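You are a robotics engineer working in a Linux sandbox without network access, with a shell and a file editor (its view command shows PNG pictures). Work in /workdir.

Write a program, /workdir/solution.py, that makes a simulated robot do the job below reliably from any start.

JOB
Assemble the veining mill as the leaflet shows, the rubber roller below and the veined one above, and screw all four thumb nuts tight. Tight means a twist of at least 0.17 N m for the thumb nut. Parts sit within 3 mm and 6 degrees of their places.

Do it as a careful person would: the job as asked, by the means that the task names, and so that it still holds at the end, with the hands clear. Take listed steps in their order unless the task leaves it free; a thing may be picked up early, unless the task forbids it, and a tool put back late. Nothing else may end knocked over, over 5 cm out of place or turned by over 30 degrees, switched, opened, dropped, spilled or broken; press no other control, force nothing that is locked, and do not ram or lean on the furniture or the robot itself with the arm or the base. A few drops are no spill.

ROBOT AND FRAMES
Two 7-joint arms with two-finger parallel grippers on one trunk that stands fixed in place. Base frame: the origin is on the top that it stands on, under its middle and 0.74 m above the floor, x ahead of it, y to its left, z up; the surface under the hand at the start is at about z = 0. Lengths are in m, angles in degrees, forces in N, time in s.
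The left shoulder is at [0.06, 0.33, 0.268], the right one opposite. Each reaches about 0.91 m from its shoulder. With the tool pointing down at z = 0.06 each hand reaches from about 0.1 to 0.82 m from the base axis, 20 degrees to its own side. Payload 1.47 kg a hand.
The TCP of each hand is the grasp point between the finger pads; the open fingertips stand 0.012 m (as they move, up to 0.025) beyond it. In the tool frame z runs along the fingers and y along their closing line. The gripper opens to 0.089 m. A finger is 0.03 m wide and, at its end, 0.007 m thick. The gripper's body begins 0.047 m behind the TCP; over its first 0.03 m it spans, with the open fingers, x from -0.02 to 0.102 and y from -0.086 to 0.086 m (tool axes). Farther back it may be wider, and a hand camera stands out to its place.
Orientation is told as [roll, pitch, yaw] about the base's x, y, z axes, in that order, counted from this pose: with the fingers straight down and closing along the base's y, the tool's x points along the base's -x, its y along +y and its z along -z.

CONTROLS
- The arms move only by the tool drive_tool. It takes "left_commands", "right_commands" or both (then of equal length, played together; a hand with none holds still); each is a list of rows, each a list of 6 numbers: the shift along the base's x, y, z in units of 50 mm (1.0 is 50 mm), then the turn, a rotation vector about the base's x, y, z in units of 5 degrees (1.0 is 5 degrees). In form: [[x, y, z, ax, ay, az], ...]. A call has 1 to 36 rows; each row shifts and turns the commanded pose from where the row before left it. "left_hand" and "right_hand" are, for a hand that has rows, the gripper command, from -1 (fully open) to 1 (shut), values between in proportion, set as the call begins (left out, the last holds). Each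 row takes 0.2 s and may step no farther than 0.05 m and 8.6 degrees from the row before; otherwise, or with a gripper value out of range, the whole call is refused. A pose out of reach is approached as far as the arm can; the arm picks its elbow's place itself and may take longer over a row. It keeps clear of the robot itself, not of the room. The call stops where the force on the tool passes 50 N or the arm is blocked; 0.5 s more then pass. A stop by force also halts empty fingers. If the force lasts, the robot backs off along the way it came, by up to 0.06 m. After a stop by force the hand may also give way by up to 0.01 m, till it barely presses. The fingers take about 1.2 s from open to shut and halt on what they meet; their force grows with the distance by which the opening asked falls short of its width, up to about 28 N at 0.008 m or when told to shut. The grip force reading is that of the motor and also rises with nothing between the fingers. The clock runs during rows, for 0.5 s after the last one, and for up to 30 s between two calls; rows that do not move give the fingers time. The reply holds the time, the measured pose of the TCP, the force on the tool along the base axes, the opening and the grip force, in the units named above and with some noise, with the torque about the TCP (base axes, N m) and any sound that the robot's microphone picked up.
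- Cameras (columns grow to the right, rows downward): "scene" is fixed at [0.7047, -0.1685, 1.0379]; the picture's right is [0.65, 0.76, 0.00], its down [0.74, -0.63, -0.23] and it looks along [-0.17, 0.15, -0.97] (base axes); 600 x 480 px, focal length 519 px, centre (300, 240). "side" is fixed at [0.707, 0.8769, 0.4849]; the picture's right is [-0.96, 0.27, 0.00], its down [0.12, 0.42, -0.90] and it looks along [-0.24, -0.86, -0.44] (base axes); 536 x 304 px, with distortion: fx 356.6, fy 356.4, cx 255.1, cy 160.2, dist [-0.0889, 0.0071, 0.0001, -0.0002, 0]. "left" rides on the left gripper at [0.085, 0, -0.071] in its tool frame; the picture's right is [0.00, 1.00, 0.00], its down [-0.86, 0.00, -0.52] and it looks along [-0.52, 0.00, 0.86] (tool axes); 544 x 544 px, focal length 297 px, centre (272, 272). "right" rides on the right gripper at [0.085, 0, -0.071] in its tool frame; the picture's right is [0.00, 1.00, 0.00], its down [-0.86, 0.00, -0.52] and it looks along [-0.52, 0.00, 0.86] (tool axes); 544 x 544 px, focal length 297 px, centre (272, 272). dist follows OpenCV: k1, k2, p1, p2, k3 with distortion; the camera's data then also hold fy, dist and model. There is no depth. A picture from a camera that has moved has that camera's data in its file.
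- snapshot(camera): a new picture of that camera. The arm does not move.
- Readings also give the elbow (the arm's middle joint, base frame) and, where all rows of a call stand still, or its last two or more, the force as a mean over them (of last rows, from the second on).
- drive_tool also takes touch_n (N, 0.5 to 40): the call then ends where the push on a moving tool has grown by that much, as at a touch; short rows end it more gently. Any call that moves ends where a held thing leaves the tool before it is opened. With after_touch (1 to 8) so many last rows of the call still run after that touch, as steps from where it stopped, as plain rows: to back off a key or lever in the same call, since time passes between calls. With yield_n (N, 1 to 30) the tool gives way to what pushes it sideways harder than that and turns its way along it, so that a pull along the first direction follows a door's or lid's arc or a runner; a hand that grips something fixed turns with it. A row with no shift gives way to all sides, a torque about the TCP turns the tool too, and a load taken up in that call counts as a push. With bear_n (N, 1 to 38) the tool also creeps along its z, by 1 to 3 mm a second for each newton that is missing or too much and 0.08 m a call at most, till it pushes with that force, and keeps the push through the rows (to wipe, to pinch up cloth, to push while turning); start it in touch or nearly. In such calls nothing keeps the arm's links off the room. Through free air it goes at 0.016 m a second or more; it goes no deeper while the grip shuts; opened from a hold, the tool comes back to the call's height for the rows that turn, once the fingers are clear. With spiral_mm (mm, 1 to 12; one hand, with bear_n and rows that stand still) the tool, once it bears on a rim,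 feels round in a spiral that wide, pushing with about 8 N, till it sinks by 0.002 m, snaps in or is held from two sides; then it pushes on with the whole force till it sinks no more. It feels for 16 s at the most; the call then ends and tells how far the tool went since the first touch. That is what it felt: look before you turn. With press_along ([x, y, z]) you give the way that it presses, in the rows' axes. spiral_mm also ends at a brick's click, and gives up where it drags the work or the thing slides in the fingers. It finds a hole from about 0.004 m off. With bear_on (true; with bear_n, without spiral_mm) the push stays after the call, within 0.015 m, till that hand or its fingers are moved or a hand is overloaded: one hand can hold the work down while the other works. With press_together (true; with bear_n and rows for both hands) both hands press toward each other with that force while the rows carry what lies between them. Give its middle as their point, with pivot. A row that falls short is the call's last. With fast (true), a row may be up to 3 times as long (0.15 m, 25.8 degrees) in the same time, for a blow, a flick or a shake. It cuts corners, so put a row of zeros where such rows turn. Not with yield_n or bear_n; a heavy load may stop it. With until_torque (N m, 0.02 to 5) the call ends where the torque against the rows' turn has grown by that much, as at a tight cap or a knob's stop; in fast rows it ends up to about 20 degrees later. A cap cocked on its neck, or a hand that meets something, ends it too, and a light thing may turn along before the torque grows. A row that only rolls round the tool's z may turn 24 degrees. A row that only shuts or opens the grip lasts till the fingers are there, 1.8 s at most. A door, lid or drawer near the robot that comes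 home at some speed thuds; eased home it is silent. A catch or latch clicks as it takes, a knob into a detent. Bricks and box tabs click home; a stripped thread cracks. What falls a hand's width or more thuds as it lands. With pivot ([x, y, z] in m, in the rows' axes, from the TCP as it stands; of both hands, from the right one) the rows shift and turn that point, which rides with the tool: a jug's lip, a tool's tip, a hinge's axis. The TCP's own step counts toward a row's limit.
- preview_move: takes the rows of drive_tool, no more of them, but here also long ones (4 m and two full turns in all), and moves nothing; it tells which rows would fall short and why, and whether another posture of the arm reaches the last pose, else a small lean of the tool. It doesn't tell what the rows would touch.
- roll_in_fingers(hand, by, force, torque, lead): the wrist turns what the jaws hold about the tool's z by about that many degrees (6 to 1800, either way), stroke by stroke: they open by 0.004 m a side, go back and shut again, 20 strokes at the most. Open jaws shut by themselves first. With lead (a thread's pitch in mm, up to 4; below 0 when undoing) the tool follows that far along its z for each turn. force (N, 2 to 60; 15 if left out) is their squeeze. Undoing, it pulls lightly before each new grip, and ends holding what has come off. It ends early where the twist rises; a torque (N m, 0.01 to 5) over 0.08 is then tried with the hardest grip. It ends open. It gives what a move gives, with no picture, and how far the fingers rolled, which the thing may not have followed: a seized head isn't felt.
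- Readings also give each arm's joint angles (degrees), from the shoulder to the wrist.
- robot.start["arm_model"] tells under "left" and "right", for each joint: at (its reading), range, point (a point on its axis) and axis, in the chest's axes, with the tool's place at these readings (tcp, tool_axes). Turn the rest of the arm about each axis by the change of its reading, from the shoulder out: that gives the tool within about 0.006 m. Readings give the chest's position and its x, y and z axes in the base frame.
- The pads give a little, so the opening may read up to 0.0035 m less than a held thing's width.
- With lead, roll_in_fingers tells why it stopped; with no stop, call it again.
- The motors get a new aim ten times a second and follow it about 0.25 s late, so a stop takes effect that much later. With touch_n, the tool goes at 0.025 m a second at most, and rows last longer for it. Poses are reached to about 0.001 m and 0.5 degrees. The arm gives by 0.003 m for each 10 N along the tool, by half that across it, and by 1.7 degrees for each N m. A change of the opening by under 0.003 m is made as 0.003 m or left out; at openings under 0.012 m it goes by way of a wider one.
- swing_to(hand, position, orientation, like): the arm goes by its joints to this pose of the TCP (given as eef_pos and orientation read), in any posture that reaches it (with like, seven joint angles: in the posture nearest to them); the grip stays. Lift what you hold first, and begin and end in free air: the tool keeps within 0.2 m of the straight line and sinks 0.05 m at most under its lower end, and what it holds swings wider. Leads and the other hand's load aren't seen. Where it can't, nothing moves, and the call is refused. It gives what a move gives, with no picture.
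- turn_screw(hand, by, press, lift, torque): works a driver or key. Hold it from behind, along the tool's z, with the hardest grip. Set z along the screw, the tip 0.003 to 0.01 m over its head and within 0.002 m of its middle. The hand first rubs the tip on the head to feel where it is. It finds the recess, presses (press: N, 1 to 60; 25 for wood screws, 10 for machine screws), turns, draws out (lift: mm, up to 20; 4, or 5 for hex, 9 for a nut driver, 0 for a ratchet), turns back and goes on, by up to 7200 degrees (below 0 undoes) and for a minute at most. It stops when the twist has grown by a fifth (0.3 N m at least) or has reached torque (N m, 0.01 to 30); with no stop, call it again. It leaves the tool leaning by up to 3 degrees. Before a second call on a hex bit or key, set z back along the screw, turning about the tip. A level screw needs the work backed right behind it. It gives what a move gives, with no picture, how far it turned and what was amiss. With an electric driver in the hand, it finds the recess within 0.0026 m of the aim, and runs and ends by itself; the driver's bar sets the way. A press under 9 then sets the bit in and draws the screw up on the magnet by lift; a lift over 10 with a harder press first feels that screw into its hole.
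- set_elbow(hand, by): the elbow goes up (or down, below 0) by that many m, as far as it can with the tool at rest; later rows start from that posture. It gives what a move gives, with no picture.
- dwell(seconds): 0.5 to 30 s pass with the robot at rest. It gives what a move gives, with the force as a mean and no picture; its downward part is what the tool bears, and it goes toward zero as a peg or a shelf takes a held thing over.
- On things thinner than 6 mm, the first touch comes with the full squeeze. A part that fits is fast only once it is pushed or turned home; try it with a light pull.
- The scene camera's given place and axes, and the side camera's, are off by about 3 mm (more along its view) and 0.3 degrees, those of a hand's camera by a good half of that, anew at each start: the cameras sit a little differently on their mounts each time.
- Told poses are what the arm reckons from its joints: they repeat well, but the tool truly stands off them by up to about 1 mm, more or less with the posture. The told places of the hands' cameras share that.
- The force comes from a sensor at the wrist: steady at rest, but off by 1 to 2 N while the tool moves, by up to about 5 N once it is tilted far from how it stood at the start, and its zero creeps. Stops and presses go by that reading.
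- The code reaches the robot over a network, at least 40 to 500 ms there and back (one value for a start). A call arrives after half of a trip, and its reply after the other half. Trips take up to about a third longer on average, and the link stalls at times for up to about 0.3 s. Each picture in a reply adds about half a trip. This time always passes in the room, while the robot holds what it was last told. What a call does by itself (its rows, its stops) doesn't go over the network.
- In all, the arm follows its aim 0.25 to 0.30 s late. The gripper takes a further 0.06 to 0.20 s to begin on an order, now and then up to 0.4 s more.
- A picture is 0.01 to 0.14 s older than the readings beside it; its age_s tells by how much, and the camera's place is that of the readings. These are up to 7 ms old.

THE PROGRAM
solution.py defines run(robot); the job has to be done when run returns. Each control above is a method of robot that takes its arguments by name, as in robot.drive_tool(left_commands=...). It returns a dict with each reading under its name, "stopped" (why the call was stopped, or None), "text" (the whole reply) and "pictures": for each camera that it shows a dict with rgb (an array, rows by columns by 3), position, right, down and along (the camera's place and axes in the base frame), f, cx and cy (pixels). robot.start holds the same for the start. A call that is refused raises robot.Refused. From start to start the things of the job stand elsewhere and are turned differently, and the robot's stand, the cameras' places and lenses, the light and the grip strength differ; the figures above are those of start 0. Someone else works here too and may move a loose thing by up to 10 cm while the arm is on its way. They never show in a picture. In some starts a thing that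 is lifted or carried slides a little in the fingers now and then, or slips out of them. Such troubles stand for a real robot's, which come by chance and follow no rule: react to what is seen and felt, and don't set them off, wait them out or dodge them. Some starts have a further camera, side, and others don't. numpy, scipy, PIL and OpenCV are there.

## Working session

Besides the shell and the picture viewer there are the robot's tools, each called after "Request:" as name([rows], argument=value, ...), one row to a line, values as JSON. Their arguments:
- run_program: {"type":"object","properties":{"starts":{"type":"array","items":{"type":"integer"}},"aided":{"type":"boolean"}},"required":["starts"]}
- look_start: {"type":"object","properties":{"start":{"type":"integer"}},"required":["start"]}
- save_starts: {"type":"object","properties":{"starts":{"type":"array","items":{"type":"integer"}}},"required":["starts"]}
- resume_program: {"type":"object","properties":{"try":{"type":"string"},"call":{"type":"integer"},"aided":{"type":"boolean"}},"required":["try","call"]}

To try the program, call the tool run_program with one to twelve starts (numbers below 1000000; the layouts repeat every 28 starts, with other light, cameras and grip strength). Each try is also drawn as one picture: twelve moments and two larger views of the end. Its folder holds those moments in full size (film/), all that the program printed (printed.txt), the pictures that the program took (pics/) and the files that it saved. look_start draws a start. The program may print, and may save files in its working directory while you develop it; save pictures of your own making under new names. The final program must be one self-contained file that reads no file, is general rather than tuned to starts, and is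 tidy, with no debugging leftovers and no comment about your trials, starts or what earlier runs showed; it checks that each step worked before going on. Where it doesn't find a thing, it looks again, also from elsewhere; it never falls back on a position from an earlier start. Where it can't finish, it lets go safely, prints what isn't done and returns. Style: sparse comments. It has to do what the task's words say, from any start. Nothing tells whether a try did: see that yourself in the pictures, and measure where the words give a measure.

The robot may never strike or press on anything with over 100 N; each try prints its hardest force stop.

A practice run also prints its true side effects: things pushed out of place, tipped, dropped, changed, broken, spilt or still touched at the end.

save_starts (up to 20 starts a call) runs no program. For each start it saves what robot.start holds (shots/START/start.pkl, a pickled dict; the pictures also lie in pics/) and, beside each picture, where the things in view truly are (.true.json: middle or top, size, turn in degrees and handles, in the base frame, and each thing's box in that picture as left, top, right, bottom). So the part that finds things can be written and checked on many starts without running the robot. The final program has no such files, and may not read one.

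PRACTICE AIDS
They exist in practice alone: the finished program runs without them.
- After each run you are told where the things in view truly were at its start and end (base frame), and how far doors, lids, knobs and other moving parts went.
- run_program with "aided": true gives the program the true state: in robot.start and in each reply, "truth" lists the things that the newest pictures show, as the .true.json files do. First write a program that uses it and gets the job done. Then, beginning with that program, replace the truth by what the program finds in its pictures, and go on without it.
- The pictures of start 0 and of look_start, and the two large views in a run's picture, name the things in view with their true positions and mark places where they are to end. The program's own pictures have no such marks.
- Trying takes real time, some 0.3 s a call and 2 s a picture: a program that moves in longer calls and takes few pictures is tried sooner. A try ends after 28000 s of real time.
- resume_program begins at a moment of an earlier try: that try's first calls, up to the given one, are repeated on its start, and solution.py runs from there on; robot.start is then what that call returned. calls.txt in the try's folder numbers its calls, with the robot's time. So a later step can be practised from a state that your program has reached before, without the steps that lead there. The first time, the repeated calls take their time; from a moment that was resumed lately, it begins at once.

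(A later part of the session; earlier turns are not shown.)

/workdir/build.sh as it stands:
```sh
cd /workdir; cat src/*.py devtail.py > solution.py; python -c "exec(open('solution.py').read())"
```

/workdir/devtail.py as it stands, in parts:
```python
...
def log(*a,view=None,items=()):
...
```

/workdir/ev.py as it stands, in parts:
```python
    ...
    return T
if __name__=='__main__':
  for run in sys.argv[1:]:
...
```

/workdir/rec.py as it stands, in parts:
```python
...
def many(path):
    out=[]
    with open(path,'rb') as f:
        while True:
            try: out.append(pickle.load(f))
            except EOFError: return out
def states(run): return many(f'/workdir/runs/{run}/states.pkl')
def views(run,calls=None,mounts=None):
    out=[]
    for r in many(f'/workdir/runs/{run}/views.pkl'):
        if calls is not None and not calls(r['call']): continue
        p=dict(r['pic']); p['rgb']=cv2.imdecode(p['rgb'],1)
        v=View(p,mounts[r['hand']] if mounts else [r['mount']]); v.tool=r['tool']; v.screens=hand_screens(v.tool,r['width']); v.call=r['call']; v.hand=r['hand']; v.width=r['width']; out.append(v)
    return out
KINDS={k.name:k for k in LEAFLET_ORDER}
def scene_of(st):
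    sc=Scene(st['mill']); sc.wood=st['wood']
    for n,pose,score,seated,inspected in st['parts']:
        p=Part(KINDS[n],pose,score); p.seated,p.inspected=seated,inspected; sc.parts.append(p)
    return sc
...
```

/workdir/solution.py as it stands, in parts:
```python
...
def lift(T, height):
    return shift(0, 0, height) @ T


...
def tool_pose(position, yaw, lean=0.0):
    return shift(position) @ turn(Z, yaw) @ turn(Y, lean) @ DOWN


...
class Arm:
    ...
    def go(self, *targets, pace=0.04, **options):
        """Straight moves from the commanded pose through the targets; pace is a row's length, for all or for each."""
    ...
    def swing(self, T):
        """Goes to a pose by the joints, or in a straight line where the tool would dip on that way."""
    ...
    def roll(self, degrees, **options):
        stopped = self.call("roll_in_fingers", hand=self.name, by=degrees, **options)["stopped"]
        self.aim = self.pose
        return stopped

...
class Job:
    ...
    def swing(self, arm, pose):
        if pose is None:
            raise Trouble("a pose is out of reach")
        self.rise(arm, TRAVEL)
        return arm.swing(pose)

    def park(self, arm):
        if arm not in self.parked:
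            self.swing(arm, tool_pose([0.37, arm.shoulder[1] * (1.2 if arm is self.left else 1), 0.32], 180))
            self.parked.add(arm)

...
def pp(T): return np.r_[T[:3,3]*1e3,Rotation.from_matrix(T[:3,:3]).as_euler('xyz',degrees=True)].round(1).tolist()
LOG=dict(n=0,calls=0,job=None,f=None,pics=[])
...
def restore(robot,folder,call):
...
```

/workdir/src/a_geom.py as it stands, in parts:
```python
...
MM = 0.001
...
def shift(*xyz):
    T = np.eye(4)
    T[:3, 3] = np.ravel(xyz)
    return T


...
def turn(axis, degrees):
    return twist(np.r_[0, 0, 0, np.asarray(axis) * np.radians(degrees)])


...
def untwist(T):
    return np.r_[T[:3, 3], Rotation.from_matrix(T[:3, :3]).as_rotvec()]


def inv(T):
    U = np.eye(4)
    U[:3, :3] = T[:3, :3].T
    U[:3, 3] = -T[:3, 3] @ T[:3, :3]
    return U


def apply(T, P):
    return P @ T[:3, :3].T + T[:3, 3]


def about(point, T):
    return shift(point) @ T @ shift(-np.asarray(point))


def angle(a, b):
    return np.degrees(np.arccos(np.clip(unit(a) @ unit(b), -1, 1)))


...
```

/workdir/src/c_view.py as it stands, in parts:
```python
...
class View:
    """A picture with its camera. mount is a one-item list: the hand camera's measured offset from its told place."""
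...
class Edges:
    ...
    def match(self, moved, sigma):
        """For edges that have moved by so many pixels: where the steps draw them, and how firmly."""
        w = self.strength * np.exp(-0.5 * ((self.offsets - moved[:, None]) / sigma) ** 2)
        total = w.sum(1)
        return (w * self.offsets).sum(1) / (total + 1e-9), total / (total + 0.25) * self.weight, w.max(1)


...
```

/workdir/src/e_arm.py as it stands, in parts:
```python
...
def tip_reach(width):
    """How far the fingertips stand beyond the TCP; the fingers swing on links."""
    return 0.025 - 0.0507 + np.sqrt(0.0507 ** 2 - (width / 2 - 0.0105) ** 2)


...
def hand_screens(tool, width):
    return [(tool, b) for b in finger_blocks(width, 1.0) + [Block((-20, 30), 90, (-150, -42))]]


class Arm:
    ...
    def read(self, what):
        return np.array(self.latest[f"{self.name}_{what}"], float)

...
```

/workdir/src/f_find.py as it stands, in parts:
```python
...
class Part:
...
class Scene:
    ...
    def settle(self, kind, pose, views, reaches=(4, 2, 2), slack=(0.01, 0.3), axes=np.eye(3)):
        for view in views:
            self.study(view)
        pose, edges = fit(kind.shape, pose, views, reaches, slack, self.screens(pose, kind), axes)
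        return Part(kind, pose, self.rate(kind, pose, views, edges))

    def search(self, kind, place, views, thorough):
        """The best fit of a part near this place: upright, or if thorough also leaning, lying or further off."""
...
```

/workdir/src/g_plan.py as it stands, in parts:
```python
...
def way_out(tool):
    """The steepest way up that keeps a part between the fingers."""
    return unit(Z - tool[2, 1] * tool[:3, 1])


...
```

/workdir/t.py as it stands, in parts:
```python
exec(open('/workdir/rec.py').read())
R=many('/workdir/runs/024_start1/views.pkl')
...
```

View /workdir/v/a.png

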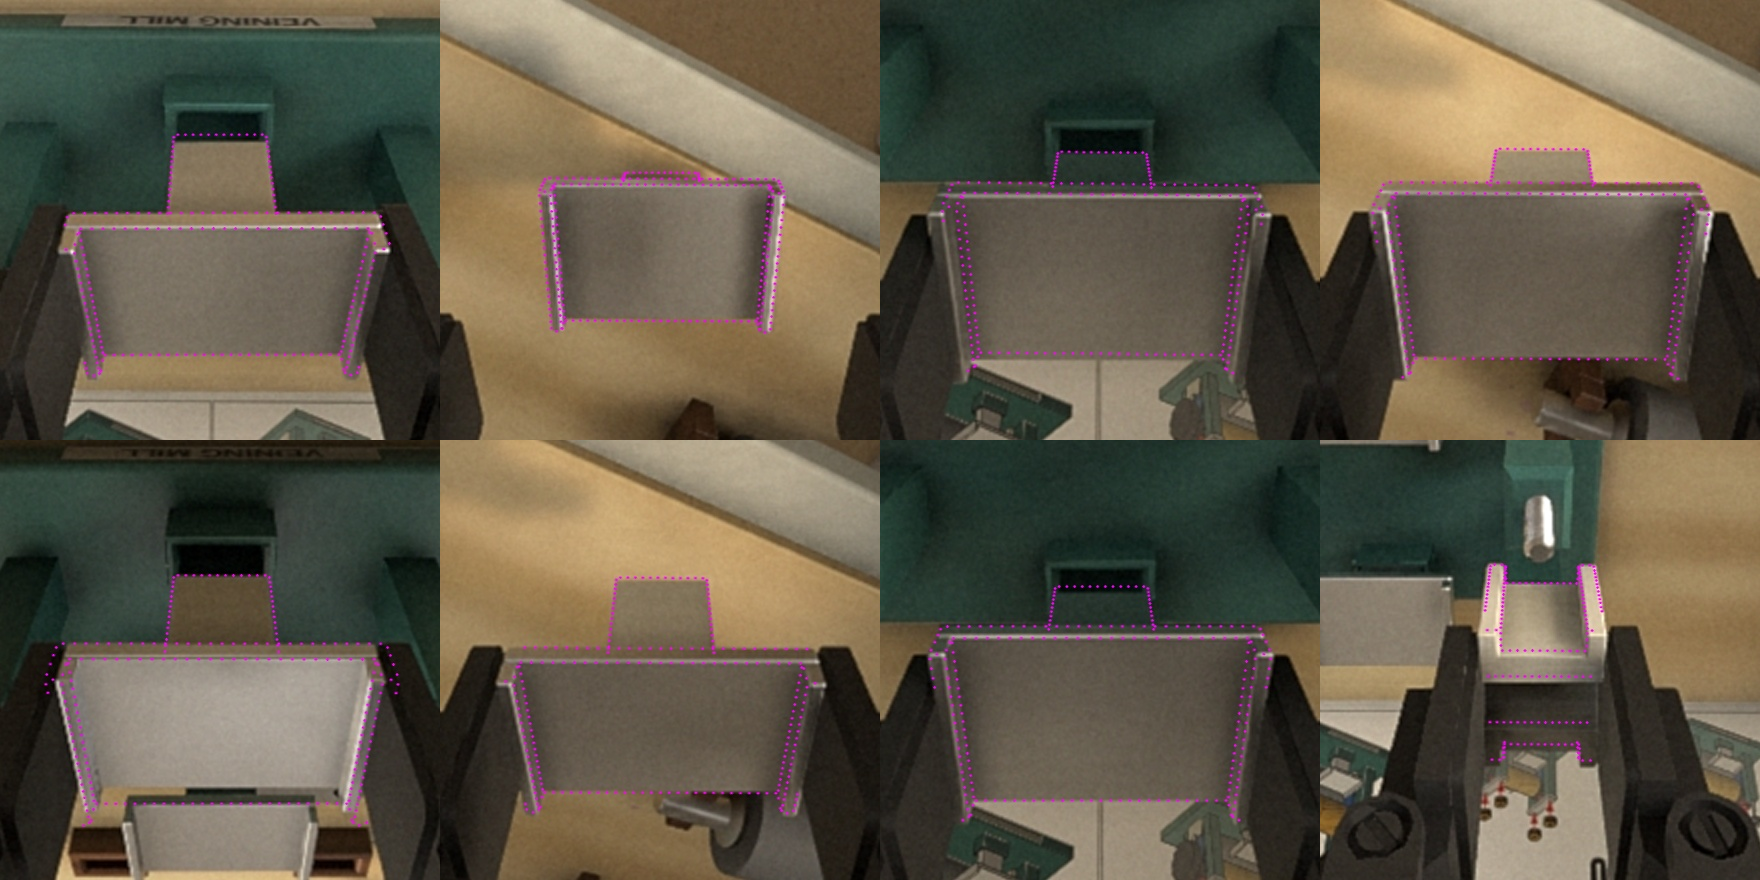

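```bash
cd /workdir; ls runs | tr '\n' ' '; cat > ih.py <<'E'
exec(open('/workdir/rec.py').read())
import re
def up(v):
    T=shift(np.array(v[:3])*MM); T[:3,:3]=Rotation.from_euler('xyz',v[3:],degrees=True).as_matrix(); return T
def events(run):
    R={r['call']:r for r in many(f'/workdir/runs/{run}/views.pkl')}; S=states(run); out=[]; kind=None
    for l in open(f'/workdir/runs/{run}/log.txt'):
        m=re.match(r'\s*(\d+)\s+[\d.]+ (.*)',l)
        if not m: continue
        c,t=int(m[1]),m[2]
        if t.startswith('plan') and "('" in t:
            kind=KINDS[re.match(r'plan (.*?) (True|False)',t)[1]]; P=eval(t[t.index("('"):]); held=inv(up(P[4])); pick=up(P[3])
        if t.startswith('detour'): kind=None
        if t.startswith('gripped') and kind:
            w=float(t.split()[1]); g=up(eval(re.search(r'\[.*?\]',t)[0])); h=shift(inv(g)[:3,3]*(1,0,1))@held
        if t.startswith('in hand') and kind and c in R:
            r=R[c]; st=[s for s in S if s['calls']<=c][-1]; sc=scene_of(st)
            sc.parts=[p for p in sc.parts if p.seated or p.kind is not kind]
            p=dict(r['pic']); p['rgb']=cv2.imdecode(p['rgb'],1); v=View(p,[r['mount']]); v.tool=r['tool']
            if 'in_hand' not in r: v.told[:3,3]+=(v.tool-v.told@st['arms'][r['hand']][2])[:3,3]
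            v.screens=hand_screens(v.tool,r['width']); v.call=c
            tr=None
            if r.get('truth'):
                L=r['truth']; L=L['things'] if isinstance(L,dict) else L
                c0=apply(v.tool@h,kind.shape.mid)
                L=[t for t in L if t['name']==kind.name and np.linalg.norm(np.array(t['centre'])-c0)<0.02]
                if L: tr=((np.array(L[0]['centre'])-c0)@v.tool[:3,:3]*1e3).round(1),L[0]['tilt']
            out.append(dict(run=run,call=c,kind=kind,held=h,pick=pick,view=v,scene=sc,truth=tr,text=t,width=min((f[1] for f in kind.faces),key=lambda x:abs(x-w)),hand=r['hand']))
    return out
if __name__=='__main__':
  for run in sys.argv[1:]:
    for e in events(run):
        print(run[9:],e['call'],e['hand'][0],e['kind'].name[:6],'lean',round(angle(e['pick'][:3,2],-Z)),round(angle(e['view'].tool[:3,2],-Z)),'truth',e['truth'],'|',e['text'][8:-8])
E
OMP_NUM_THREADS=1 python ih.py 024_start1 024_start59 024_start21 024_start63 | sed -E 's/array//; s/ +/ /g'
```

```text
003_start9 004_start9 005_start9 007_start9 008_start13 008_start9 009_start9 010_start28 010_start29 010_start30 010_start31 010_start32 010_start35 010_start39 010_start40 010_start44 010_start49 010_start50 010_start55 011_start29 012_start28 012_start30 012_start31 012_start32 012_start35 012_start40 012_start49 012_start55 013_start9 014_start9 015_start9 016_start9 017_start9 018_start9 019_start1 019_start21 019_start3 019_start7 020_start1 020_start19 021_start57 021_start58 021_start59 021_start60 021_start61 021_start63 021_start66 021_start67 021_start68 021_start70 021_start71 021_start72 022_start63 022_start66 023_start63 024_start1 024_start21 024_start59 024_start63 1 105 l feed p lean 5 5 truth (([-1.4, -0.2, -0.8]), 0) | [0.5, 1.5, -0.4] [0.17 0.14 0.6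 ] 0.4
1 136 r feed p lean 5 5 truth (([-0.4, 0.1, -0.3]), 0) | [-0.3, -0.6, 0.5] [-4.18 0.27 6.27] 0.3
1 216 r feed p lean 5 5 truth (([-0.4, -0.1, 0.2]), 0) | [-0.2, -0.4, 0.1] [-1.81 -0.33 2.01] 0.4
1 242 r feed p lean 5 5 truth (([-0.5, -0.2, 3.2]), 1) | [0.2, -2.7, 0.1] [ 3.34 -0.22 -2.15] 0.4
1 318 r feed p lean 5 5 truth (([-0.5, -0.2, 3.2]), 1) | [-0.2, -0.8, 0.2] [-1.9 -0.39 5.09] 0.4
1 344 r feed p lean 5 5 truth (([-0.2, -0.2, -0.7]), 0) | [-0.1, 1.4, -0.1] [-0.57 -0.35 1.61] 0.
1 416 l bottom lean 0 0 truth (([-0.3, -0.2, 0.2]), 1) | [0.2, -1.0, -0.0] [-2.72 0.43 5.2 ] 0.6
59 94 r feed p lean 5 5 truth (([-0.6, 0.9, 0. ]), 0) | [0.0, 0.6, 0.1] [-1.32 -0.13 1.99] 0.
59 114 l feed p lean 5 5 truth (([-0.3, -0.2, -0. ]), 0) | [-0.1, -0.2, -0.1] [-1.44 0.17 2.17] 0.4
59 133 l bottom lean 0 0 truth (([ 0.2, -0.3, 0.6]), 0) | [-0.0, 0.3, 0.1] [-0.33 0.18 0.65] 0.6
59 174 l bottom lean 0 0 truth (([ 0.4, -0.2, -0.1]), 0) | [0.1, -0.2, -0.3] [-0.09 0.32 0.45] 0.6
59 194 r rubber lean 0 0 truth (([-0.6, 0.6, 0.1]), 4) | [0.0, 0.2, 0.1] [-0.26 -0.05 -0.09] 0.6
59 214 l middle lean 0 0 truth (([-0.2, 0.1, 0.4]), 0) | [-0.1, -0.1, -0.0] [-0.69 0.16 0.78] 0.6
59 233 l middle lean 0 0 truth (([ 0.3, -0.2, -0.3]), 0) | [0.2, 0.5, -0.0] [-0.53 0.09 0.87] 0.6
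59 253 r veined lean 5 0 truth (([-1.1, 0.2, -0.4]), 4) | [-0.0, -0.6, 0.1] [-0.35 -0.13 -0.41] 0.
59 273 l top be lean 20 20 truth (([ 0.2, -0.3, 0.3]), 0) | [0.0, 1.1, -0.1] [-0.7 0.14 0.59] 0.6
59 292 l top be lean 0 0 truth (([ 0.8, -0.3, 0.2]), 1) | [0.1, 0.7, -0.1] [-0.39 0.14 1.02] 0.5
59 311 l spring lean 0 0 truth (([ 0. , -0.3, -0.1]), 0) | [0.0, -2.2, -0.0] [ 0.67 0.11 -0.19] 0.7
59 341 l spring lean 39 14 truth (([ 0.7, -0.6, -0.8]), 37) | [0.0, 2.7, 0.0] [ 3.06 0.14 -3.83] 0.7
59 367 l spring lean 0 0 truth (([ 0.4, -0.5, 0.2]), 0) | [0.0, -2.6, -0.0] [0.26 0.09 0.19] 0.6
59 386 l yoke b lean 0 0 truth (([ 0.3, -0.7, 0.6]), 0) | [-0.0, 0.7, -0.0] [-0.22 0.17 0.4 ] 0.5
59 405 l yoke b lean 0 0 truth (([-0. , -0.5, 0.4]), 0) | [-0.0, 6.1, 0.0] [-1.61 0.02 7.09] 0.4
59 432 l thumb lean 0 0 truth None | [-0.0, 1.8, -0.0] [-0.45 0.07 0.95] 0.6
59 459 l thumb lean 0 0 truth (([ 0.2, -0.2, 0.2]), 0) | [0.0, 1.3, 0.0] [-0.45 0.15 1. ] 0.7
59 495 l thumb lean 0 0 truth None | [0.0, 1.7, 0.0] [-0.48 0.14 0.79] 0.7
59 533 l thumb lean 0 0 truth (([-1. , -0.2, -0.3]), 1) | [-0.0, 1.8, -0.0] [-0.69 0.02 0.57] 0.7
21 105 l feed p lean 5 5 truth (([-1.2, -0.1, 2.9]), 2) | [-0.1, -2.6, 0.1] [-2.33 0.17 5.08] 0.3
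21 136 r feed p lean 5 5 truth (([-0.4, -0.1, 0.2]), 0) | [0.0, -0.8, -0.0] [-2.07 -0.18 1.84] 0.3
21 184 r bottom lean 0 0 truth (([ 0.2, 0.1, -0.6]), 0) | [0.0, 0.1, 0.2] [-0.84 -0.1 0.25] 0.5
21 226 l bottom lean 18 20 truth (([-1.1, -0.6, -0.1]), 0) | [0.1, 0.4, 0.1] [-0.38 0.23 0.16] 0.5
21 262 r rubber lean 0 0 truth (([-0.8, 0.8, 0.5]), 27) | [0.0, 0.1, 0.2] [-0.27 -0.15 0.46] 0.5
21 282 l middle lean 0 0 truth (([-0.5, -0.8, -0. ]), 0) | [0.1, -0.6, 0.2] [-0.67 0.1 0.94] 0.6
21 301 l middle lean 0 0 truth (([-0.2, -0.4, -0.3]), 0) | [0.0, 0.4, -0.1] [-0.8 0.23 1.02] 0.
21 321 r veined lean 5 0 truth (([ 0.7, -0.5, -1.1]), 6) | [0.0, 0.2, 0.1] [ 0.56 -0.08 -1.52] 0.6
21 341 l top be lean 10 10 truth (([-0.4, -0.8, -0.3]), 0) | [0.0, -0.2, 0.0] [-2.09 0.16 1.96] 0.6
21 370 r top be lean 0 0 truth (([ 0.1, 0.1, -0.3]), 0) | [0.0, 0.9, -0.0] [-1.06 -0.1 0.67] 0.5
21 401 l top be lean 50 28 truth (([1.9, 0. , 5.9]), 168) | [0.0, -0.4, -0.0] [-4.13 -0.05 3.94] 0.2
21 453 l top be lean 31 48 truth (([ 0.9, 0.3, -1.6]), 11) | [-0.1, 2.0, 0.1] [-0.03 0.25 -0.23] 0.7
21 479 l top be lean 0 0 truth (([-0.4, -0.1, 0.3]), 0) | [0.0, 0.7, 0.1] [-1.21 0.14 1.4 ] 0.5
21 498 l spring lean 0 0 truth (([-0.6, 0. , -0.5]), 0) | [0.0, -1.5, -0.0] [-0.58 0.12 0.79] 0.
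21 517 l spring lean 0 0 truth (([-0.6, -0.3, -0.5]), 0) | [0.0, -1.9, -0.0] [-0.11 0.13 0.03] 0.6
21 536 l yoke b lean 0 0 truth (([-1.2, -0.5, -0.5]), 0) | [-0.0, -0.2, -0.1] [-0.63 0.14 0.79] 0.5
21 556 r yoke b lean 0 0 truth (([ 0. , 0.5, -0. ]), 0) | [-0.0, -0.3, -0.0] [-0.87 -0.11 0.89] 0.5
21 576 l thumb lean 0 0 truth None | [-0.1, 1.8, -0.0] [-0.91 0.12 1. ] 0.6
21 603 l thumb lean 0 0 truth (([-0.8, 0.1, -0.3]), 0) | [0.1, 1.2, 0.0] [-1.47 0.14 1.71] 0.7
21 630 l thumb lean 0 0 truth (([-0. , -0.8, -0.1]), 1) | [-0.1, 1.5, -0.0] [-0.98 0.09 1.26] 0.6
21 668 l thumb lean 0 0 truth None | [0.0, 0.3, 0.0] [-0.84 0.06 0.95] 0.6
63 93 l feed p lean 5 5 truth (([-1.5, 0. , 0.3]), 0) | [-0.0, -0.1, 0.1] [-2.09 0.25 2.37] 0.4
63 112 l feed p lean 5 5 truth (([ 0.2, -0.5, -0.5]), 0) | [0.0, -0.4, 0.0] [-1.32 0.25 1.7 ] 0.6
63 131 l bottom lean 0 0 truth (([-0.8, 0.1, -0.3]), 0) | [0.1, -0.6, -0.1] [-0.92 0.17 0.84] 0.6
63 151 r bottom lean 0 0 truth (([ 0.2, -0.6, -0.1]), 0) | [-0.0, -4.4, -0.1] [-2.32 -0.48 4.33] 0.
63 207 r bottom lean 0 0 truth (([ 0.4, -0.1, -0.2]), 0) | [-0.1, 0.1, 0.3] [ 0.44 -0.45 -0.11] 0.
63 233 r bottom lean 0 0 truth (([-0.8, -0.2, 0.7]), 0) | [0.0, 0.0, -0.3] [-0.05 -0.2 -0.57] 0.4
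63 276 r rubber lean 0 0 truth (([ 0.8, 0.5, -0.2]), 27) | [0.0, -0.1, -0.0] [ 0.06 -0.41 -0.21] 0.4
63 296 l middle lean 0 0 truth (([-0.9, -0.2, -0.3]), 0) | [-0.1, 0.2, 0.0] [-0.31 0.22 0.57] 0.7
63 315 l middle lean 0 0 truth (([-0.2, 0.4, 0.1]), 0) | [0.0, -0.1, -0.2] [-0.62 0.33 0.86] 0.6
63 335 r veined lean 0 0 truth (([ 0.7, -0. , -1.2]), 0) | [0.0, -0.7, -0.2] [-0.21 -0.35 -0.67] 0.4
63 355 l top be lean 0 0 truth (([-0.5, 0.3, 0.2]), 0) | [-0.1, 1.0, -0.0] [-0.77 0.27 0.97] 0.6
63 374 l top be lean 0 0 truth (([ 0.1, -0. , 0.3]), 0) | [0.1, 0.6, 0.0] [-0.96 0.23 1.26] 0.6
63 393 l spring lean 0 0 truth (([-0.6, 0.7, 0.4]), 0) | [0.0, -2.8, -0.0] [ 0.1 0.23 -0.26] 0.7
63 412 l spring lean 10 10 truth (([-0.7, 0.2, -0.1]), 0) | [-0.0, -2.9, -0.0] [ 1.66 0.19 -1.47] 0.6
63 431 l yoke b lean 0 0 truth (([-0.3, 0. , 0.4]), 0) | [-0.0, -0.1, 0.0] [-0.61 0.15 0.83] 0.5
63 461 l yoke b lean 20 34 truth (([-0.4, 0.4, -0.3]), 36) | [0.1, 0.8, -0.0] [-2.42 0.1 2.05] 0.
63 487 l yoke b lean 0 0 truth (([ 0.1, -0. , 0.4]), 0) | [-0.0, -0.4, 0.0] [-0.91 0.24 1.65] 0.6
63 506 l thumb lean 0 0 truth None | [-0.0, 1.6, -0.0] [-0.21 0.23 0.67] 0.7
63 549 l thumb lean 0 0 truth (([-0.1, 0.5, -0.3]), 1) | [0.1, 0.9, 0.0] [-0.76 0.29 0.56] 0.7
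63 564 l thumb lean 0 0 truth (([-1.1, 0.1, -0.3]), 0) | [-0.0, 0.8, -0.0] [-0.93 0.24 0.79] 0.7
63 601 l thumb lean 34 5 truth None | [-0.0, 1.4, -0.0] [0.62 0.36 9.01] 0.7
63 675 l thumb lean 34 34 truth None | [-0.0, 1.1, -0.0] [-1.42 0.18 -0.51] 0.7
63 701 l thumb lean 0 0 truth (([-0.7, 0.1, -0.3]), 0) | [-0.0, -5.3, 0.0] [-0.02 0.63 8.41] 0.8
63 775 l thumb lean 0 0 truth (([-0.4, 0.8, -0.5]), 5) | [0.1, -4.0, -0.0] [-0.79 0.22 -0.14] 0.6
63 801 l thumb lean 0 0 truth (([-0.6, -0.2, 0.2]), 0) | [-0.0, -3.7, 0.0] [0.69 0.65 8.84] 0.8
63 875 l thumb lean 0 0 truth (([-0.4, 0.1, -0.1]), 4) | [0.0, -2.4, -0.0] [-0.55 0.22 0.41] 0.7
63 901 l thumb lean 21 0 truth None | [-0.0, 3.4, -0.0] [-0.19 0.19 0.44] 0.7
63 941 l thumb lean 21 21 truth None | [0.0, 3.7, 0.0] [-1. 0.24 0.74] 0.7
63 967 l thumb lean 0 0 truth (([-1. , 0.2, 0.5]), 0) | [-0.1, -5.7, 0.0] [0.5 0.98 8.11] 0.7
63 1041 l thumb lean 0 0 truth (([-0.3, -0.3, -0.3]), 6) | [0.0, -3.9, -0.0] [-0.23 0.21 0.66] 0.7
63 1067 l thumb lean 0 0 truth (([-0.1, 0.6, 0. ]), 0) | [0.1, 1.8, 0.0] [0.03 0.27 0.22] 0.7
63 1107 l thumb lean 0 0 truth (([-1. , 0.1, -0. ]), 0) | [0.1, 1.0, 0.0] [-0.59 0.24 -0.08] 0.7
63 1133 l thumb lean 22 0 truth None | [0.0, -4.7, -0.0] [ 0.4 -0.65 8.72] 0.7
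63 1209 l thumb lean 22 22 truth None | [0.0, -3.5, -0.0] [-0.78 0.21 0.05] 0.7
```

```bash
cd /workdir; cat > ih2.py <<'E'
__name__='x'; exec(open('/workdir/ih.py').read())
def est(e,wide=0.004,xs=0.0001,ts=0.1):
    kind,view,held,sc=e['kind'],e['view'],e['held'],e['scene']
    view.screens=hand_screens(view.tool,e['width']+wide)
    y=view.tool[:3,1]; down=-way_out(view.tool); axes=np.array([np.cross(y,down),y,down]).T
    part=Part(kind,view.tool@held); pads=(tip_reach(e['width'])-0.005)*Z; tries=[]
    for drop,deg in itertools.product((0,0.003,0.006),(0,-5,5,-12,12)):
        pose=shift(down*drop)@view.tool@about(pads,turn(Y,deg))@held
        seen=sc.settle(kind,pose,[view],(6,4,2,2),((xs,0.001,0.003),(0.005,ts,0.005)),axes)
        t=np.degrees(untwist(seen.pose@inv(part.pose))[3:]@y); m=(seen.centre-part.centre)@axes*1e3
        tries.append((seen.score,m,t,drop,deg,seen))
    return tries
if len(sys.argv)>1:
  for run in sys.argv[1:]:
    for e in events(run):
        if '63' in run and e['call']>600: continue
        T=est(e); b=max(T,key=lambda t:t[0]-0.01*abs(t[1][2])-0.006*abs(t[2])); z=T[0]
        print(run[9:],e['call'],e['hand'][0],e['kind'].name[:6],e['truth'] and (e['truth'][0][[0,2]].tolist(),e['truth'][1]),'| s%.2f'%z[0],z[1].round(1),'t%.1f'%z[2],'' if np.abs(b[1]-z[1]).max()<0.3 and abs(b[2]-z[2])<0.7 else f'| BEST s{b[0]:.2f} {b[1].round(1)} t{b[2]:.1f}',flush=True)
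E
(OMP_NUM_THREADS=1 python ih2.py 024_start1 024_start59 > o1.txt &  OMP_NUM_THREADS=1 python ih2.py 024_start21 024_start63 > o2.txt; wait); cat o1.txt o2.txt | sed -E 's/ +/ /g'
```

```text
1 105 l feed p ([-1.4, -0.8], 0) | s0.44 [0. 0.2 0.8] t1.4 
1 136 r feed p ([-0.4, -0.3], 0) | s0.30 [ 0. -0.2 1.4] t0.2 | BEST s0.34 [-1.5 0.8 3. ] t-0.9
1 216 r feed p ([-0.4, 0.2], 0) | s0.47 [ 0. -0.2 1.2] t1.3 
1 242 r feed p ([-0.5, 3.2], 1) | s0.35 [ 0. -0.5 0.1] t0.7 | BEST s0.51 [ 0. -0.5 4. ] t0.4
1 318 r feed p ([-0.5, 3.2], 1) | s0.29 [ 0. -0.3 0.8] t-0.1 | BEST s0.44 [-0. -0.3 4. ] t0.6
1 344 r feed p ([-0.2, -0.7], 0) | s0.31 [ 0. -0.3 1.3] t1.6 
1 416 l bottom ([-0.3, 0.2], 1) | s0.58 [0. 0.2 0.7] t0.9 
59 94 r feed p ([-0.6, 0.0], 0) | s0.41 [-0. -0.1 1. ] t1.4 | BEST s0.43 [-1.4 -0.1 1.8] t0.6
59 114 l feed p ([-0.3, -0.0], 0) | s0.45 [-0. 0.2 1.5] t1.6 
59 133 l bottom ([0.2, 0.6], 0) | s0.59 [-0. 0.2 0.4] t0.3 | BEST s0.60 [-0.7 0.2 1. ] t0.3
59 174 l bottom ([0.4, -0.1], 0) | s0.55 [-0. 0.2 0.3] t-0.3 
59 194 r rubber ([-0.6, 0.1], 4) | s0.60 [-0.1 -0. -0.3] t0.3 
59 214 l middle ([-0.2, 0.4], 0) | s0.61 [-0.1 0.2 0.2] t-0.0 | BEST s0.64 [-1.1 0.1 1.3] t0.1
59 233 l middle ([0.3, -0.3], 0) | s0.64 [-0.1 0.1 0.4] t0.4 | BEST s0.67 [-1.1 0.1 1.4] t0.6
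59 253 r veined ([-1.1, -0.4], 4) | s0.48 [-0.2 -0.1 -0.6] t-0.4 
59 273 l top be ([0.2, 0.3], 0) | s0.65 [-0. 0.1 -0. ] t1.2 
59 292 l top be ([0.8, 0.2], 1) | s0.64 [-0. 0.1 0.7] t0.8 | BEST s0.64 [-0.4 0.1 1.2] t-0.2
59 311 l spring ([0.0, -0.1], 0) | s0.73 [0. 0.1 0.5] t-2.4 | BEST s0.75 [0.4 0.1 0.1] t-1.9
59 341 l spring ([0.7, -0.8], 37) | s0.64 [ 0. 0.1 -0.5] t-2.2 
59 367 l spring ([0.4, 0.2], 0) | s0.74 [0. 0.1 0.5] t-2.7 
59 386 l yoke b ([0.3, 0.6], 0) | s0.44 [-0. 0.1 0.3] t0.7 
59 405 l yoke b ([-0.0, 0.4], 0) | s0.36 [-0. 0.1 0.8] t0.0 
59 432 l thumb None | s0.69 [0. 0.1 0.5] t2.2 
59 459 l thumb ([0.2, 0.2], 0) | s0.67 [0. 0.1 0.5] t1.7 | BEST s0.68 [0.5 0.1 0. ] t2.4
59 495 l thumb None | s0.68 [0. 0.2 0.3] t2.1 | BEST s0.70 [ 0.5 0.1 -0.2] t2.9
59 533 l thumb ([-1.0, -0.3], 1) | s0.69 [-0. 0.1 -0.1] t2.4 
21 105 l feed p ([-1.2, 2.9], 2) | s0.28 [-0. 0.1 2.6] t3.0 | BEST s0.43 [-1.4 0.2 4. ] t-1.5
21 136 r feed p ([-0.4, 0.2], 0) | s0.38 [-0. -0.1 0.6] t2.0 | BEST s0.41 [-1.5 -0.2 1.5] t-1.0
21 184 r bottom ([0.2, -0.6], 0) | s0.51 [-0.1 -0. -0.5] t0.1 | BEST s0.55 [-0.7 -0.1 0.1] t0.2
21 226 l bottom ([-1.1, -0.1], 0) | s0.50 [-0.1 0.2 -0.2] t0.7 
21 262 r rubber ([-0.8, 0.5], 27) | s0.56 [-0.1 -0.1 0.2] t0.2 
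21 282 l middle ([-0.5, -0.0], 0) | s0.59 [-0.1 0.2 0.3] t-0.5 | BEST s0.62 [-1.1 0.1 1.3] t-0.5
21 301 l middle ([-0.2, -0.3], 0) | s0.56 [-0.1 0.2 0.3] t0.1 | BEST s0.60 [-1.1 0.2 1.4] t0.4
21 321 r veined ([0.7, -1.1], 6) | s0.54 [ 0.1 -0.1 -1.3] t-0.0 
21 341 l top be ([-0.4, -0.3], 0) | s0.45 [-0.1 0.3 0.2] t1.0 | BEST s0.50 [-0.3 0.2 0.3] t0.2
21 370 r top be ([0.1, -0.3], 0) | s0.54 [-0.1 -0.1 -0.2] t0.8 | BEST s0.58 [-0.4 -0.1 0.2] t0.1
21 401 l top be ([1.9, 5.9], 168) | s0.29 [ 0. -0.6 -0.4] t2.7 | BEST s0.30 [ 0.1 -0.6 -0.3] t3.4
21 453 l top be ([0.9, -1.6], 11) | s0.69 [-0. 0.2 0.5] t0.8 | BEST s0.73 [-0.2 0.2 0.1] t2.0
21 479 l top be ([-0.4, 0.3], 0) | s0.54 [-0.1 0.2 0.4] t0.8 
21 498 l spring ([-0.6, -0.5], 0) | s0.67 [-0. 0.1 0.2] t-1.6 | BEST s0.70 [-0.6 0.1 0.7] t-3.2
21 517 l spring ([-0.6, -0.5], 0) | s0.74 [ 0. 0.2 -0.1] t-1.7 
21 536 l yoke b ([-1.2, -0.5], 0) | s0.49 [-0. 0.1 0.2] t0.3 | BEST s0.50 [-0.3 0.1 0.5] t0.0
21 556 r yoke b ([0.0, -0.0], 0) | s0.48 [-0. -0.1 -0.1] t0.4 | BEST s0.51 [-0.3 -0.1 0.3] t0.1
21 576 l thumb None | s0.63 [-0. 0.1 0.1] t2.6 
21 603 l thumb ([-0.8, -0.3], 0) | s0.61 [-0. 0.1 0.4] t2.2 | BEST s0.63 [-0.5 0.1 0.8] t1.5
21 630 l thumb ([-0.0, -0.1], 1) | s0.62 [-0. 0.1 0.3] t2.4 
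21 668 l thumb None | s0.63 [-0. 0.1 0.1] t1.1 
63 93 l feed p ([-1.5, 0.3], 0) | s0.48 [-0. 0.3 0.9] t1.3 | BEST s0.51 [-1.4 0.3 1.7] t0.5
63 112 l feed p ([0.2, -0.5], 0) | s0.63 [-0. 0.3 0.9] t0.8 | BEST s0.65 [-1.4 0.3 1.4] t-0.5
63 131 l bottom ([-0.8, -0.3], 0) | s0.58 [-0.1 0.2 -0.1] t-0.6 | BEST s0.60 [-0.7 0.2 0.6] t-0.7
63 151 r bottom ([0.2, -0.1], 0) | s0.39 [ 0. -0.3 0. ] t0.4 
63 207 r bottom ([0.4, -0.2], 0) | s0.48 [ 0. -0.4 -0.1] t0.2 
63 233 r bottom ([-0.8, 0.7], 0) | s0.39 [-0. -0.3 -0.6] t0.3 | BEST s0.39 [-0.6 -0.3 0. ] t0.3
63 276 r rubber ([0.8, -0.2], 27) | s0.43 [ 0. -0.4 -0.2] t-0.1 
63 296 l middle ([-0.9, -0.3], 0) | s0.69 [-0. 0.3 0.2] t0.1 
63 315 l middle ([-0.2, 0.1], 0) | s0.65 [-0. 0.3 0.2] t-0.4 
63 335 r veined ([0.7, -1.2], 0) | s0.43 [-0.1 -0.4 -0.7] t-0.5 
63 355 l top be ([-0.5, 0.2], 0) | s0.64 [-0. 0.2 0.4] t0.6 | BEST s0.66 [-0.2 0.3 0.6] t-0.2
63 374 l top be ([0.1, 0.3], 0) | s0.63 [-0. 0.2 0.3] t1.2 | BEST s0.65 [-0.4 0.2 0.8] t0.2
63 393 l spring ([-0.6, 0.4], 0) | s0.78 [ 0. 0.2 -0.2] t-2.7 
63 412 l spring ([-0.7, -0.1], 0) | s0.63 [0. 0.2 0.2] t-2.9 | BEST s0.64 [ 0.3 0.3 -0.2] t-2.3
63 431 l yoke b ([-0.3, 0.4], 0) | s0.56 [-0. 0.1 0.2] t0.3 | BEST s0.58 [-0.3 0.2 0.6] t-0.1
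63 461 l yoke b ([-0.4, -0.3], 36) | s0.42 [-0.1 -0. 0.1] t1.5 | BEST s0.54 [-0.8 0.2 2.4] t-1.3
63 487 l yoke b ([0.1, 0.4], 0) | s0.58 [-0. 0.3 0.6] t0.4 
63 506 l thumb None | s0.66 [-0. 0.1 0.4] t1.6 
63 549 l thumb ([-0.1, -0.3], 1) | s0.71 [-0. 0.2 -0.2] t1.6 
63 564 l thumb ([-1.1, -0.3], 0) | s0.68 [-0. 0.3 -0.1] t1.7 
```

```bash
cd /workdir; ls runs/024_start63 | grep -v '^o[0-9]' ; ls runs/024_start63/film; sed -n 500,514p runs/024_start63/calls.txt | cut -c1-300; grep -n -E "roll|tighten|proof" runs/024_start59/log.txt | head -24 | cut -c1-170
```

```text
calls.txt
film
film.png
log.txt
pics
printed.txt
solution.py
states.pkl
views.pkl
00_0s.png
01_43s.png
02_89s.png
03_187s.png
04_295s.png
05_460s.png
06_750s.png
07_932s.png
08_1152s.png
09_1417s.png
10_1743s.png
11_2139s.png
500 817.8 s drive_tool
501 819.3 s drive_tool
502 822.2 s drive_tool
503 824.0 s swing_to
504 825.0 s drive_tool
505 826.2 s dwell
506 826.4 s snapshot
507 828.0 s drive_tool
508 828.9 s drive_tool
509 832.0 s drive_tool
510 847.2 s roll_in_fingers
511 848.2 s drive_tool
512 868.9 s roll_in_fingers
513 882.7 s roll_in_fingers
514 883.6 s drive_tool
3:  81  129.1 found veined roller [ 0.4274 -0.2611  0.0324] 5 0.53 True 
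4:  81  129.1 found rubber roller [ 0.5938 -0.2422  0.0287] 0 0.61 True 
63: 181  362.4 ===== rubber roller [ 0.  0. 40.] 
64: 181  362.4 plan rubber roller True ('right', 7.0, 0.056, [593.8, -242.1, 48.9, 180.0, 0.3, 67.6], [0.0, -0.0, 20.1, 180.0, 0.0, -0.0], [424.8, 19.7, 96.5, -180.0, -0.
93: 240  483.0 ===== veined roller [ 0.  0. 82.] 
94: 240  483.0 plan veined roller True ('right', 3.8, 0.05, [428.1, -261.7, 48.5, 180.0, -5.0, 136.2], [12.0, -0.0, 16.1, 180.0, 0.0, -0.0], [424.8, 31.7, 106.6, -180.0, 
182: 436  930.5 roll 1080.0 [ 0.5 -0.2 33.1] 
183: 438  993.8 roll 950.0 [ 0.2 -0.2 29.7] 
184: 440 1019.8 rolled the twist at the wrist rose to the torque asked for 132.0 [ 0.2  0.1 30.9] 
185: 442 1033.7 tighten the twist at the wrist rose to the torque asked for 9.0 2 
186: 443 1046.2 proof the twist at the wrist rose to the torque asked for 1.0 2 
197: 463 1147.0 roll 1080.0 [-0.2 -0.  32.2] 
198: 465 1210.3 roll 930.0 [ 0.3 -0.4 29.8] 
199: 467 1236.7 rolled the twist at the wrist rose to the torque asked for 133.0 [-0.  -0.2 29.5] 
200: 469 1250.7 tighten the twist at the wrist rose to the torque asked for 1.0 2 
201: 470 1263.2 proof the twist at the wrist rose to the torque asked for 0.0 2 
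219: 499 1379.6 roll 1080.0 [ 0.1 -0.1 32.1] 
220: 501 1442.7 roll 910.0 [ 0.6 -0.5 30.5] 
221: 503 1478.9 rolled the twist at the wrist rose to the torque asked for 206.0 [-0.1  0.  29.2] 
222: 505 1497.8 tighten None 70.0 3 
223: 506 1510.4 proof the twist at the wrist rose to the torque asked for 1.0 2 
235: 537 1626.7 roll 1000.0 [ 0.7  0.2 34.6] 
236: 539 1689.8 roll 900.0 [ 0.5 -0.5 31.1] 
237: 541 1726.9 rolled the twist at the wrist rose to the torque asked for 309.0 [ 0.  -0.9 29.9] 
```

```bash
cd /workdir; sh build.sh; cat >> solution.py <<'E'
def main(robot):
    job=LOG['job']=Job(robot); a=job.left
    job.park(job.right)
    def show(t): print(t,a.read('joint angles'),a.read('elbow'),pp(a.pose))
    for yaw in (180,90,270):
        T=tool_pose([0.451,-0.038,0.2],yaw)
        job.swing(a,lift(T,0.05)); a.go(T); show('at')
        for k in range(2):
            try: r=a.roll(240,lead=1.0,torque=0.12); print(r,a.latest['fingers rolled'],a.latest['strokes'],a.latest['clock']); show('rolled')
            except robot.Refused as e: print('refused',e); break
    print(a.latest['text'])
E
```

```text
(no output)
```

Request:
run_program(starts=[63])

```text
start 63: the program ran to its end; ended at 36 s after 15 calls; force stops 0; side effects: none; picture: runs/025_start63/film.png
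truly, at the start (base frame, m): feed plate middle [0.626, -0.023, 0.036], turned 104.0 degrees; bottom bearing middle [0.59, -0.123, 0.022], turned -52.0 degrees; middle bearing middle [0.535, -0.021, 0.03], turned 117.0 degrees; top bearing middle [0.579, 0.265, 0.02], turned -17.0 degrees; spring pad middle [0.31, 0.023, 0.015], turned -18.0 degrees; yoke bar middle [0.448, 0.376, 0.014], turned 178.0 degrees; feed plate middle [0.6, 0.063, 0.036], turned 167.0 degrees; bottom bearing middle [0.336, 0.239, 0.022], turned -53.0 degrees; middle bearing middle [0.547, 0.13, 0.03], turned -9.0 degrees; top bearing middle [0.486, 0.379, 0.02], turned -179.0 degrees; spring pad middle [0.632, 0.326, 0.015], turned 47.0 degrees; yoke bar middle [0.386, 0.441, 0.009], turned 37.0 degrees; rubber roller middle [0.486, -0.324, 0.029], turned -87.0 degrees; veined roller middle [0.415, -0.234, 0.043], turned 90.0 degrees; thumb nut middle [0.517, 0.187, 0.017], turned -138.0 degrees; thumb nut middle [0.448, 0.187, 0.017], turned -58.0 degrees
truly, at the end (base frame, m): feed plate middle [0.626, -0.023, 0.036], turned 104.0 degrees; bottom bearing middle [0.59, -0.123, 0.022], turned -52.0 degrees; middle bearing middle [0.535, -0.021, 0.03], turned 117.0 degrees; top bearing middle [0.579, 0.265, 0.02], turned -17.0 degrees; spring pad middle [0.31, 0.023, 0.015], turned -18.0 degrees; yoke bar middle [0.448, 0.376, 0.014], turned 178.0 degrees; feed plate middle [0.6, 0.063, 0.036], turned 167.0 degrees; bottom bearing middle [0.336, 0.239, 0.022], turned -53.0 degrees; middle bearing middle [0.547, 0.13, 0.03], turned -9.0 degrees; top bearing middle [0.486, 0.379, 0.02], turned -179.0 degrees; spring pad middle [0.632, 0.326, 0.015], turned 47.0 degrees; yoke bar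 middle [0.386, 0.441, 0.009], turned 37.0 degrees; rubber roller middle [0.486, -0.324, 0.029], turned -87.0 degrees; veined roller middle [0.415, -0.234, 0.043], turned 90.0 degrees; thumb nut middle [0.517, 0.187, 0.017], turned -138.0 degrees; thumb nut middle [0.448, 0.187, 0.017], turned -58.0 degrees
at [ 43.1  14.1   0.2 103.9  -0.1  62.1  43.2] [0.1489 0.2461 0.5387] [451.0, -37.8, 200.3, -179.9, 0.0, -0.2]
the jaws are shut, and hold nothing 0.0 0 12.8
rolled [ 43.1  14.1   0.2 104.   -0.1  62.   43.2] [0.1489 0.2461 0.5387] [450.8, -37.7, 199.9, -179.9, 0.0, -0.2]
the jaws are shut, and hold nothing 0.0 0 15.0
rolled [ 43.1  14.1   0.2 104.   -0.1  62.   43.2] [0.1489 0.2461 0.5387] [450.8, -37.7, 199.9, -179.9, 0.0, -0.2]
at [ 43.5  14.3  -0.2 103.7   0.1  62.2 -46.7] [0.15   0.2449 0.5389] [451.0, -38.1, 199.8, 179.8, 0.2, -89.9]
the jaws are shut, and hold nothing 0.0 0 22.2
rolled [ 43.5  14.2  -0.3 103.7   0.1  62.2 -46.7] [0.1489 0.2459 0.5391] [451.0, -38.1, 200.1, 179.9, 0.1, -89.9]
the jaws are shut, and hold nothing 0.0 0 24.4
rolled [ 43.5  14.2  -0.3 103.7   0.1  62.2 -46.7] [0.1489 0.2459 0.5391] [451.0, -38.1, 200.1, 179.9, 0.1, -89.9]
at [ 45.8  14.2  -2.7 103.9   0.7  62.  132.7] [0.147  0.2441 0.5391] [450.9, -38.3, 199.2, -179.9, -0.1, 89.9]
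the jaws are shut, and hold nothing 0.0 0 33.3
rolled [ 45.8  14.1  -2.7 104.    0.7  61.9 132.7] [0.147  0.2441 0.5391] [451.0, -37.9, 199.8, 180.0, 0.0, 89.9]
the jaws are shut, and hold nothing 0.0 0 35.5
rolled [ 45.8  14.1  -2.7 104.    0.7  61.9 132.7] [0.147  0.2441 0.5391] [451.0, -37.9, 199.8, 180.0, 0.0, 89.9]
clock: 35.5
left_eef_pos: [0.451, -0.0379, 0.1998]
left_orientation: [0.0, 0.0, -90.1]
left_ft_force: [0.1, -0.6, 0.2]
left_mean force: [0.25, -0.65, 0.15]
left_wrist_torque: [0.11, 0.02, 0.0]
left_gripper_width: 0.0
left_grasp_force: 19.0
left_joint angles: [45.8, 14.1, -2.7, 104.0, 0.7, 61.9, 132.7]
left_elbow: [0.147, 0.2441, 0.5391]
right_eef_pos: [0.3699, -0.3295, 0.32]
right_orientation: [0.1, 0.0, 179.9]
right_ft_force: [-0.2, -0.2, -0.2]
right_mean force: [-0.2, -0.15, -0.21]
right_wrist_torque: [0.02, -0.04, 0.0]
right_gripper_width: 0.0887
right_grasp_force: 0.2
right_joint angles: [0.4, -33.1, -0.2, 131.8, -0.2, 81.3, 0.3]
right_elbow: [-0.0561, -0.331, 0.5421]
chest position: [-0.0, 0.0002, 0.268]
chest axes: [[1.0, 0.0, 0.0], [0.0, 1.0, 0.0], [0.0, 0.0, 1.0]]
fingers rolled: 0.0
strokes: 0
stopped: the jaws are shut, and hold nothing
```

```bash
cd /workdir; python -c "
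import cv2,numpy as np
ims=[cv2.imread(f'runs/024_start63/film/{n}.png') for n in ('06_750s','07_932s')]
print(ims[0].shape); cv2.imwrite('v/a.png',np.hstack(ims))"
```

```text
(400, 640, 3)
```

View /workdir/v/a.png

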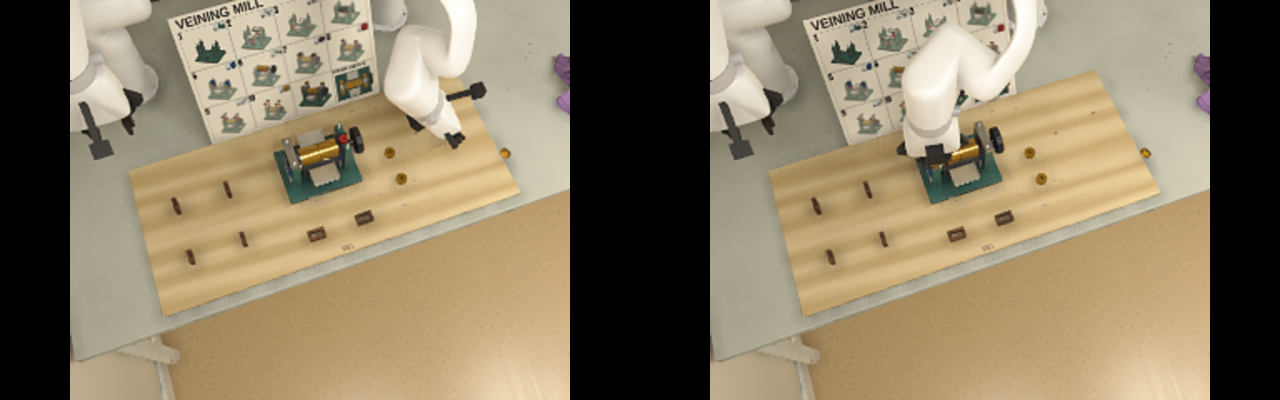

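```bash
cd /workdir; sh build.sh; cat >> solution.py <<'E'
def main(robot):
    job=LOG['job']=restore(robot,'024_start63',509); a=job.left
    def show(t): print(t,a.read('joint angles'),a.read('elbow'),pp(a.pose))
    a.aim=a.pose; show('at')
    for by in (60,60,120,240,480):
        r=a.roll(by,lead=1.0,torque=0.12); print(by,r,a.latest['fingers rolled'],a.latest['strokes'],a.latest['clock']); show('rolled')
    print(a.latest['text'])
E
```

```text
(no output)
```

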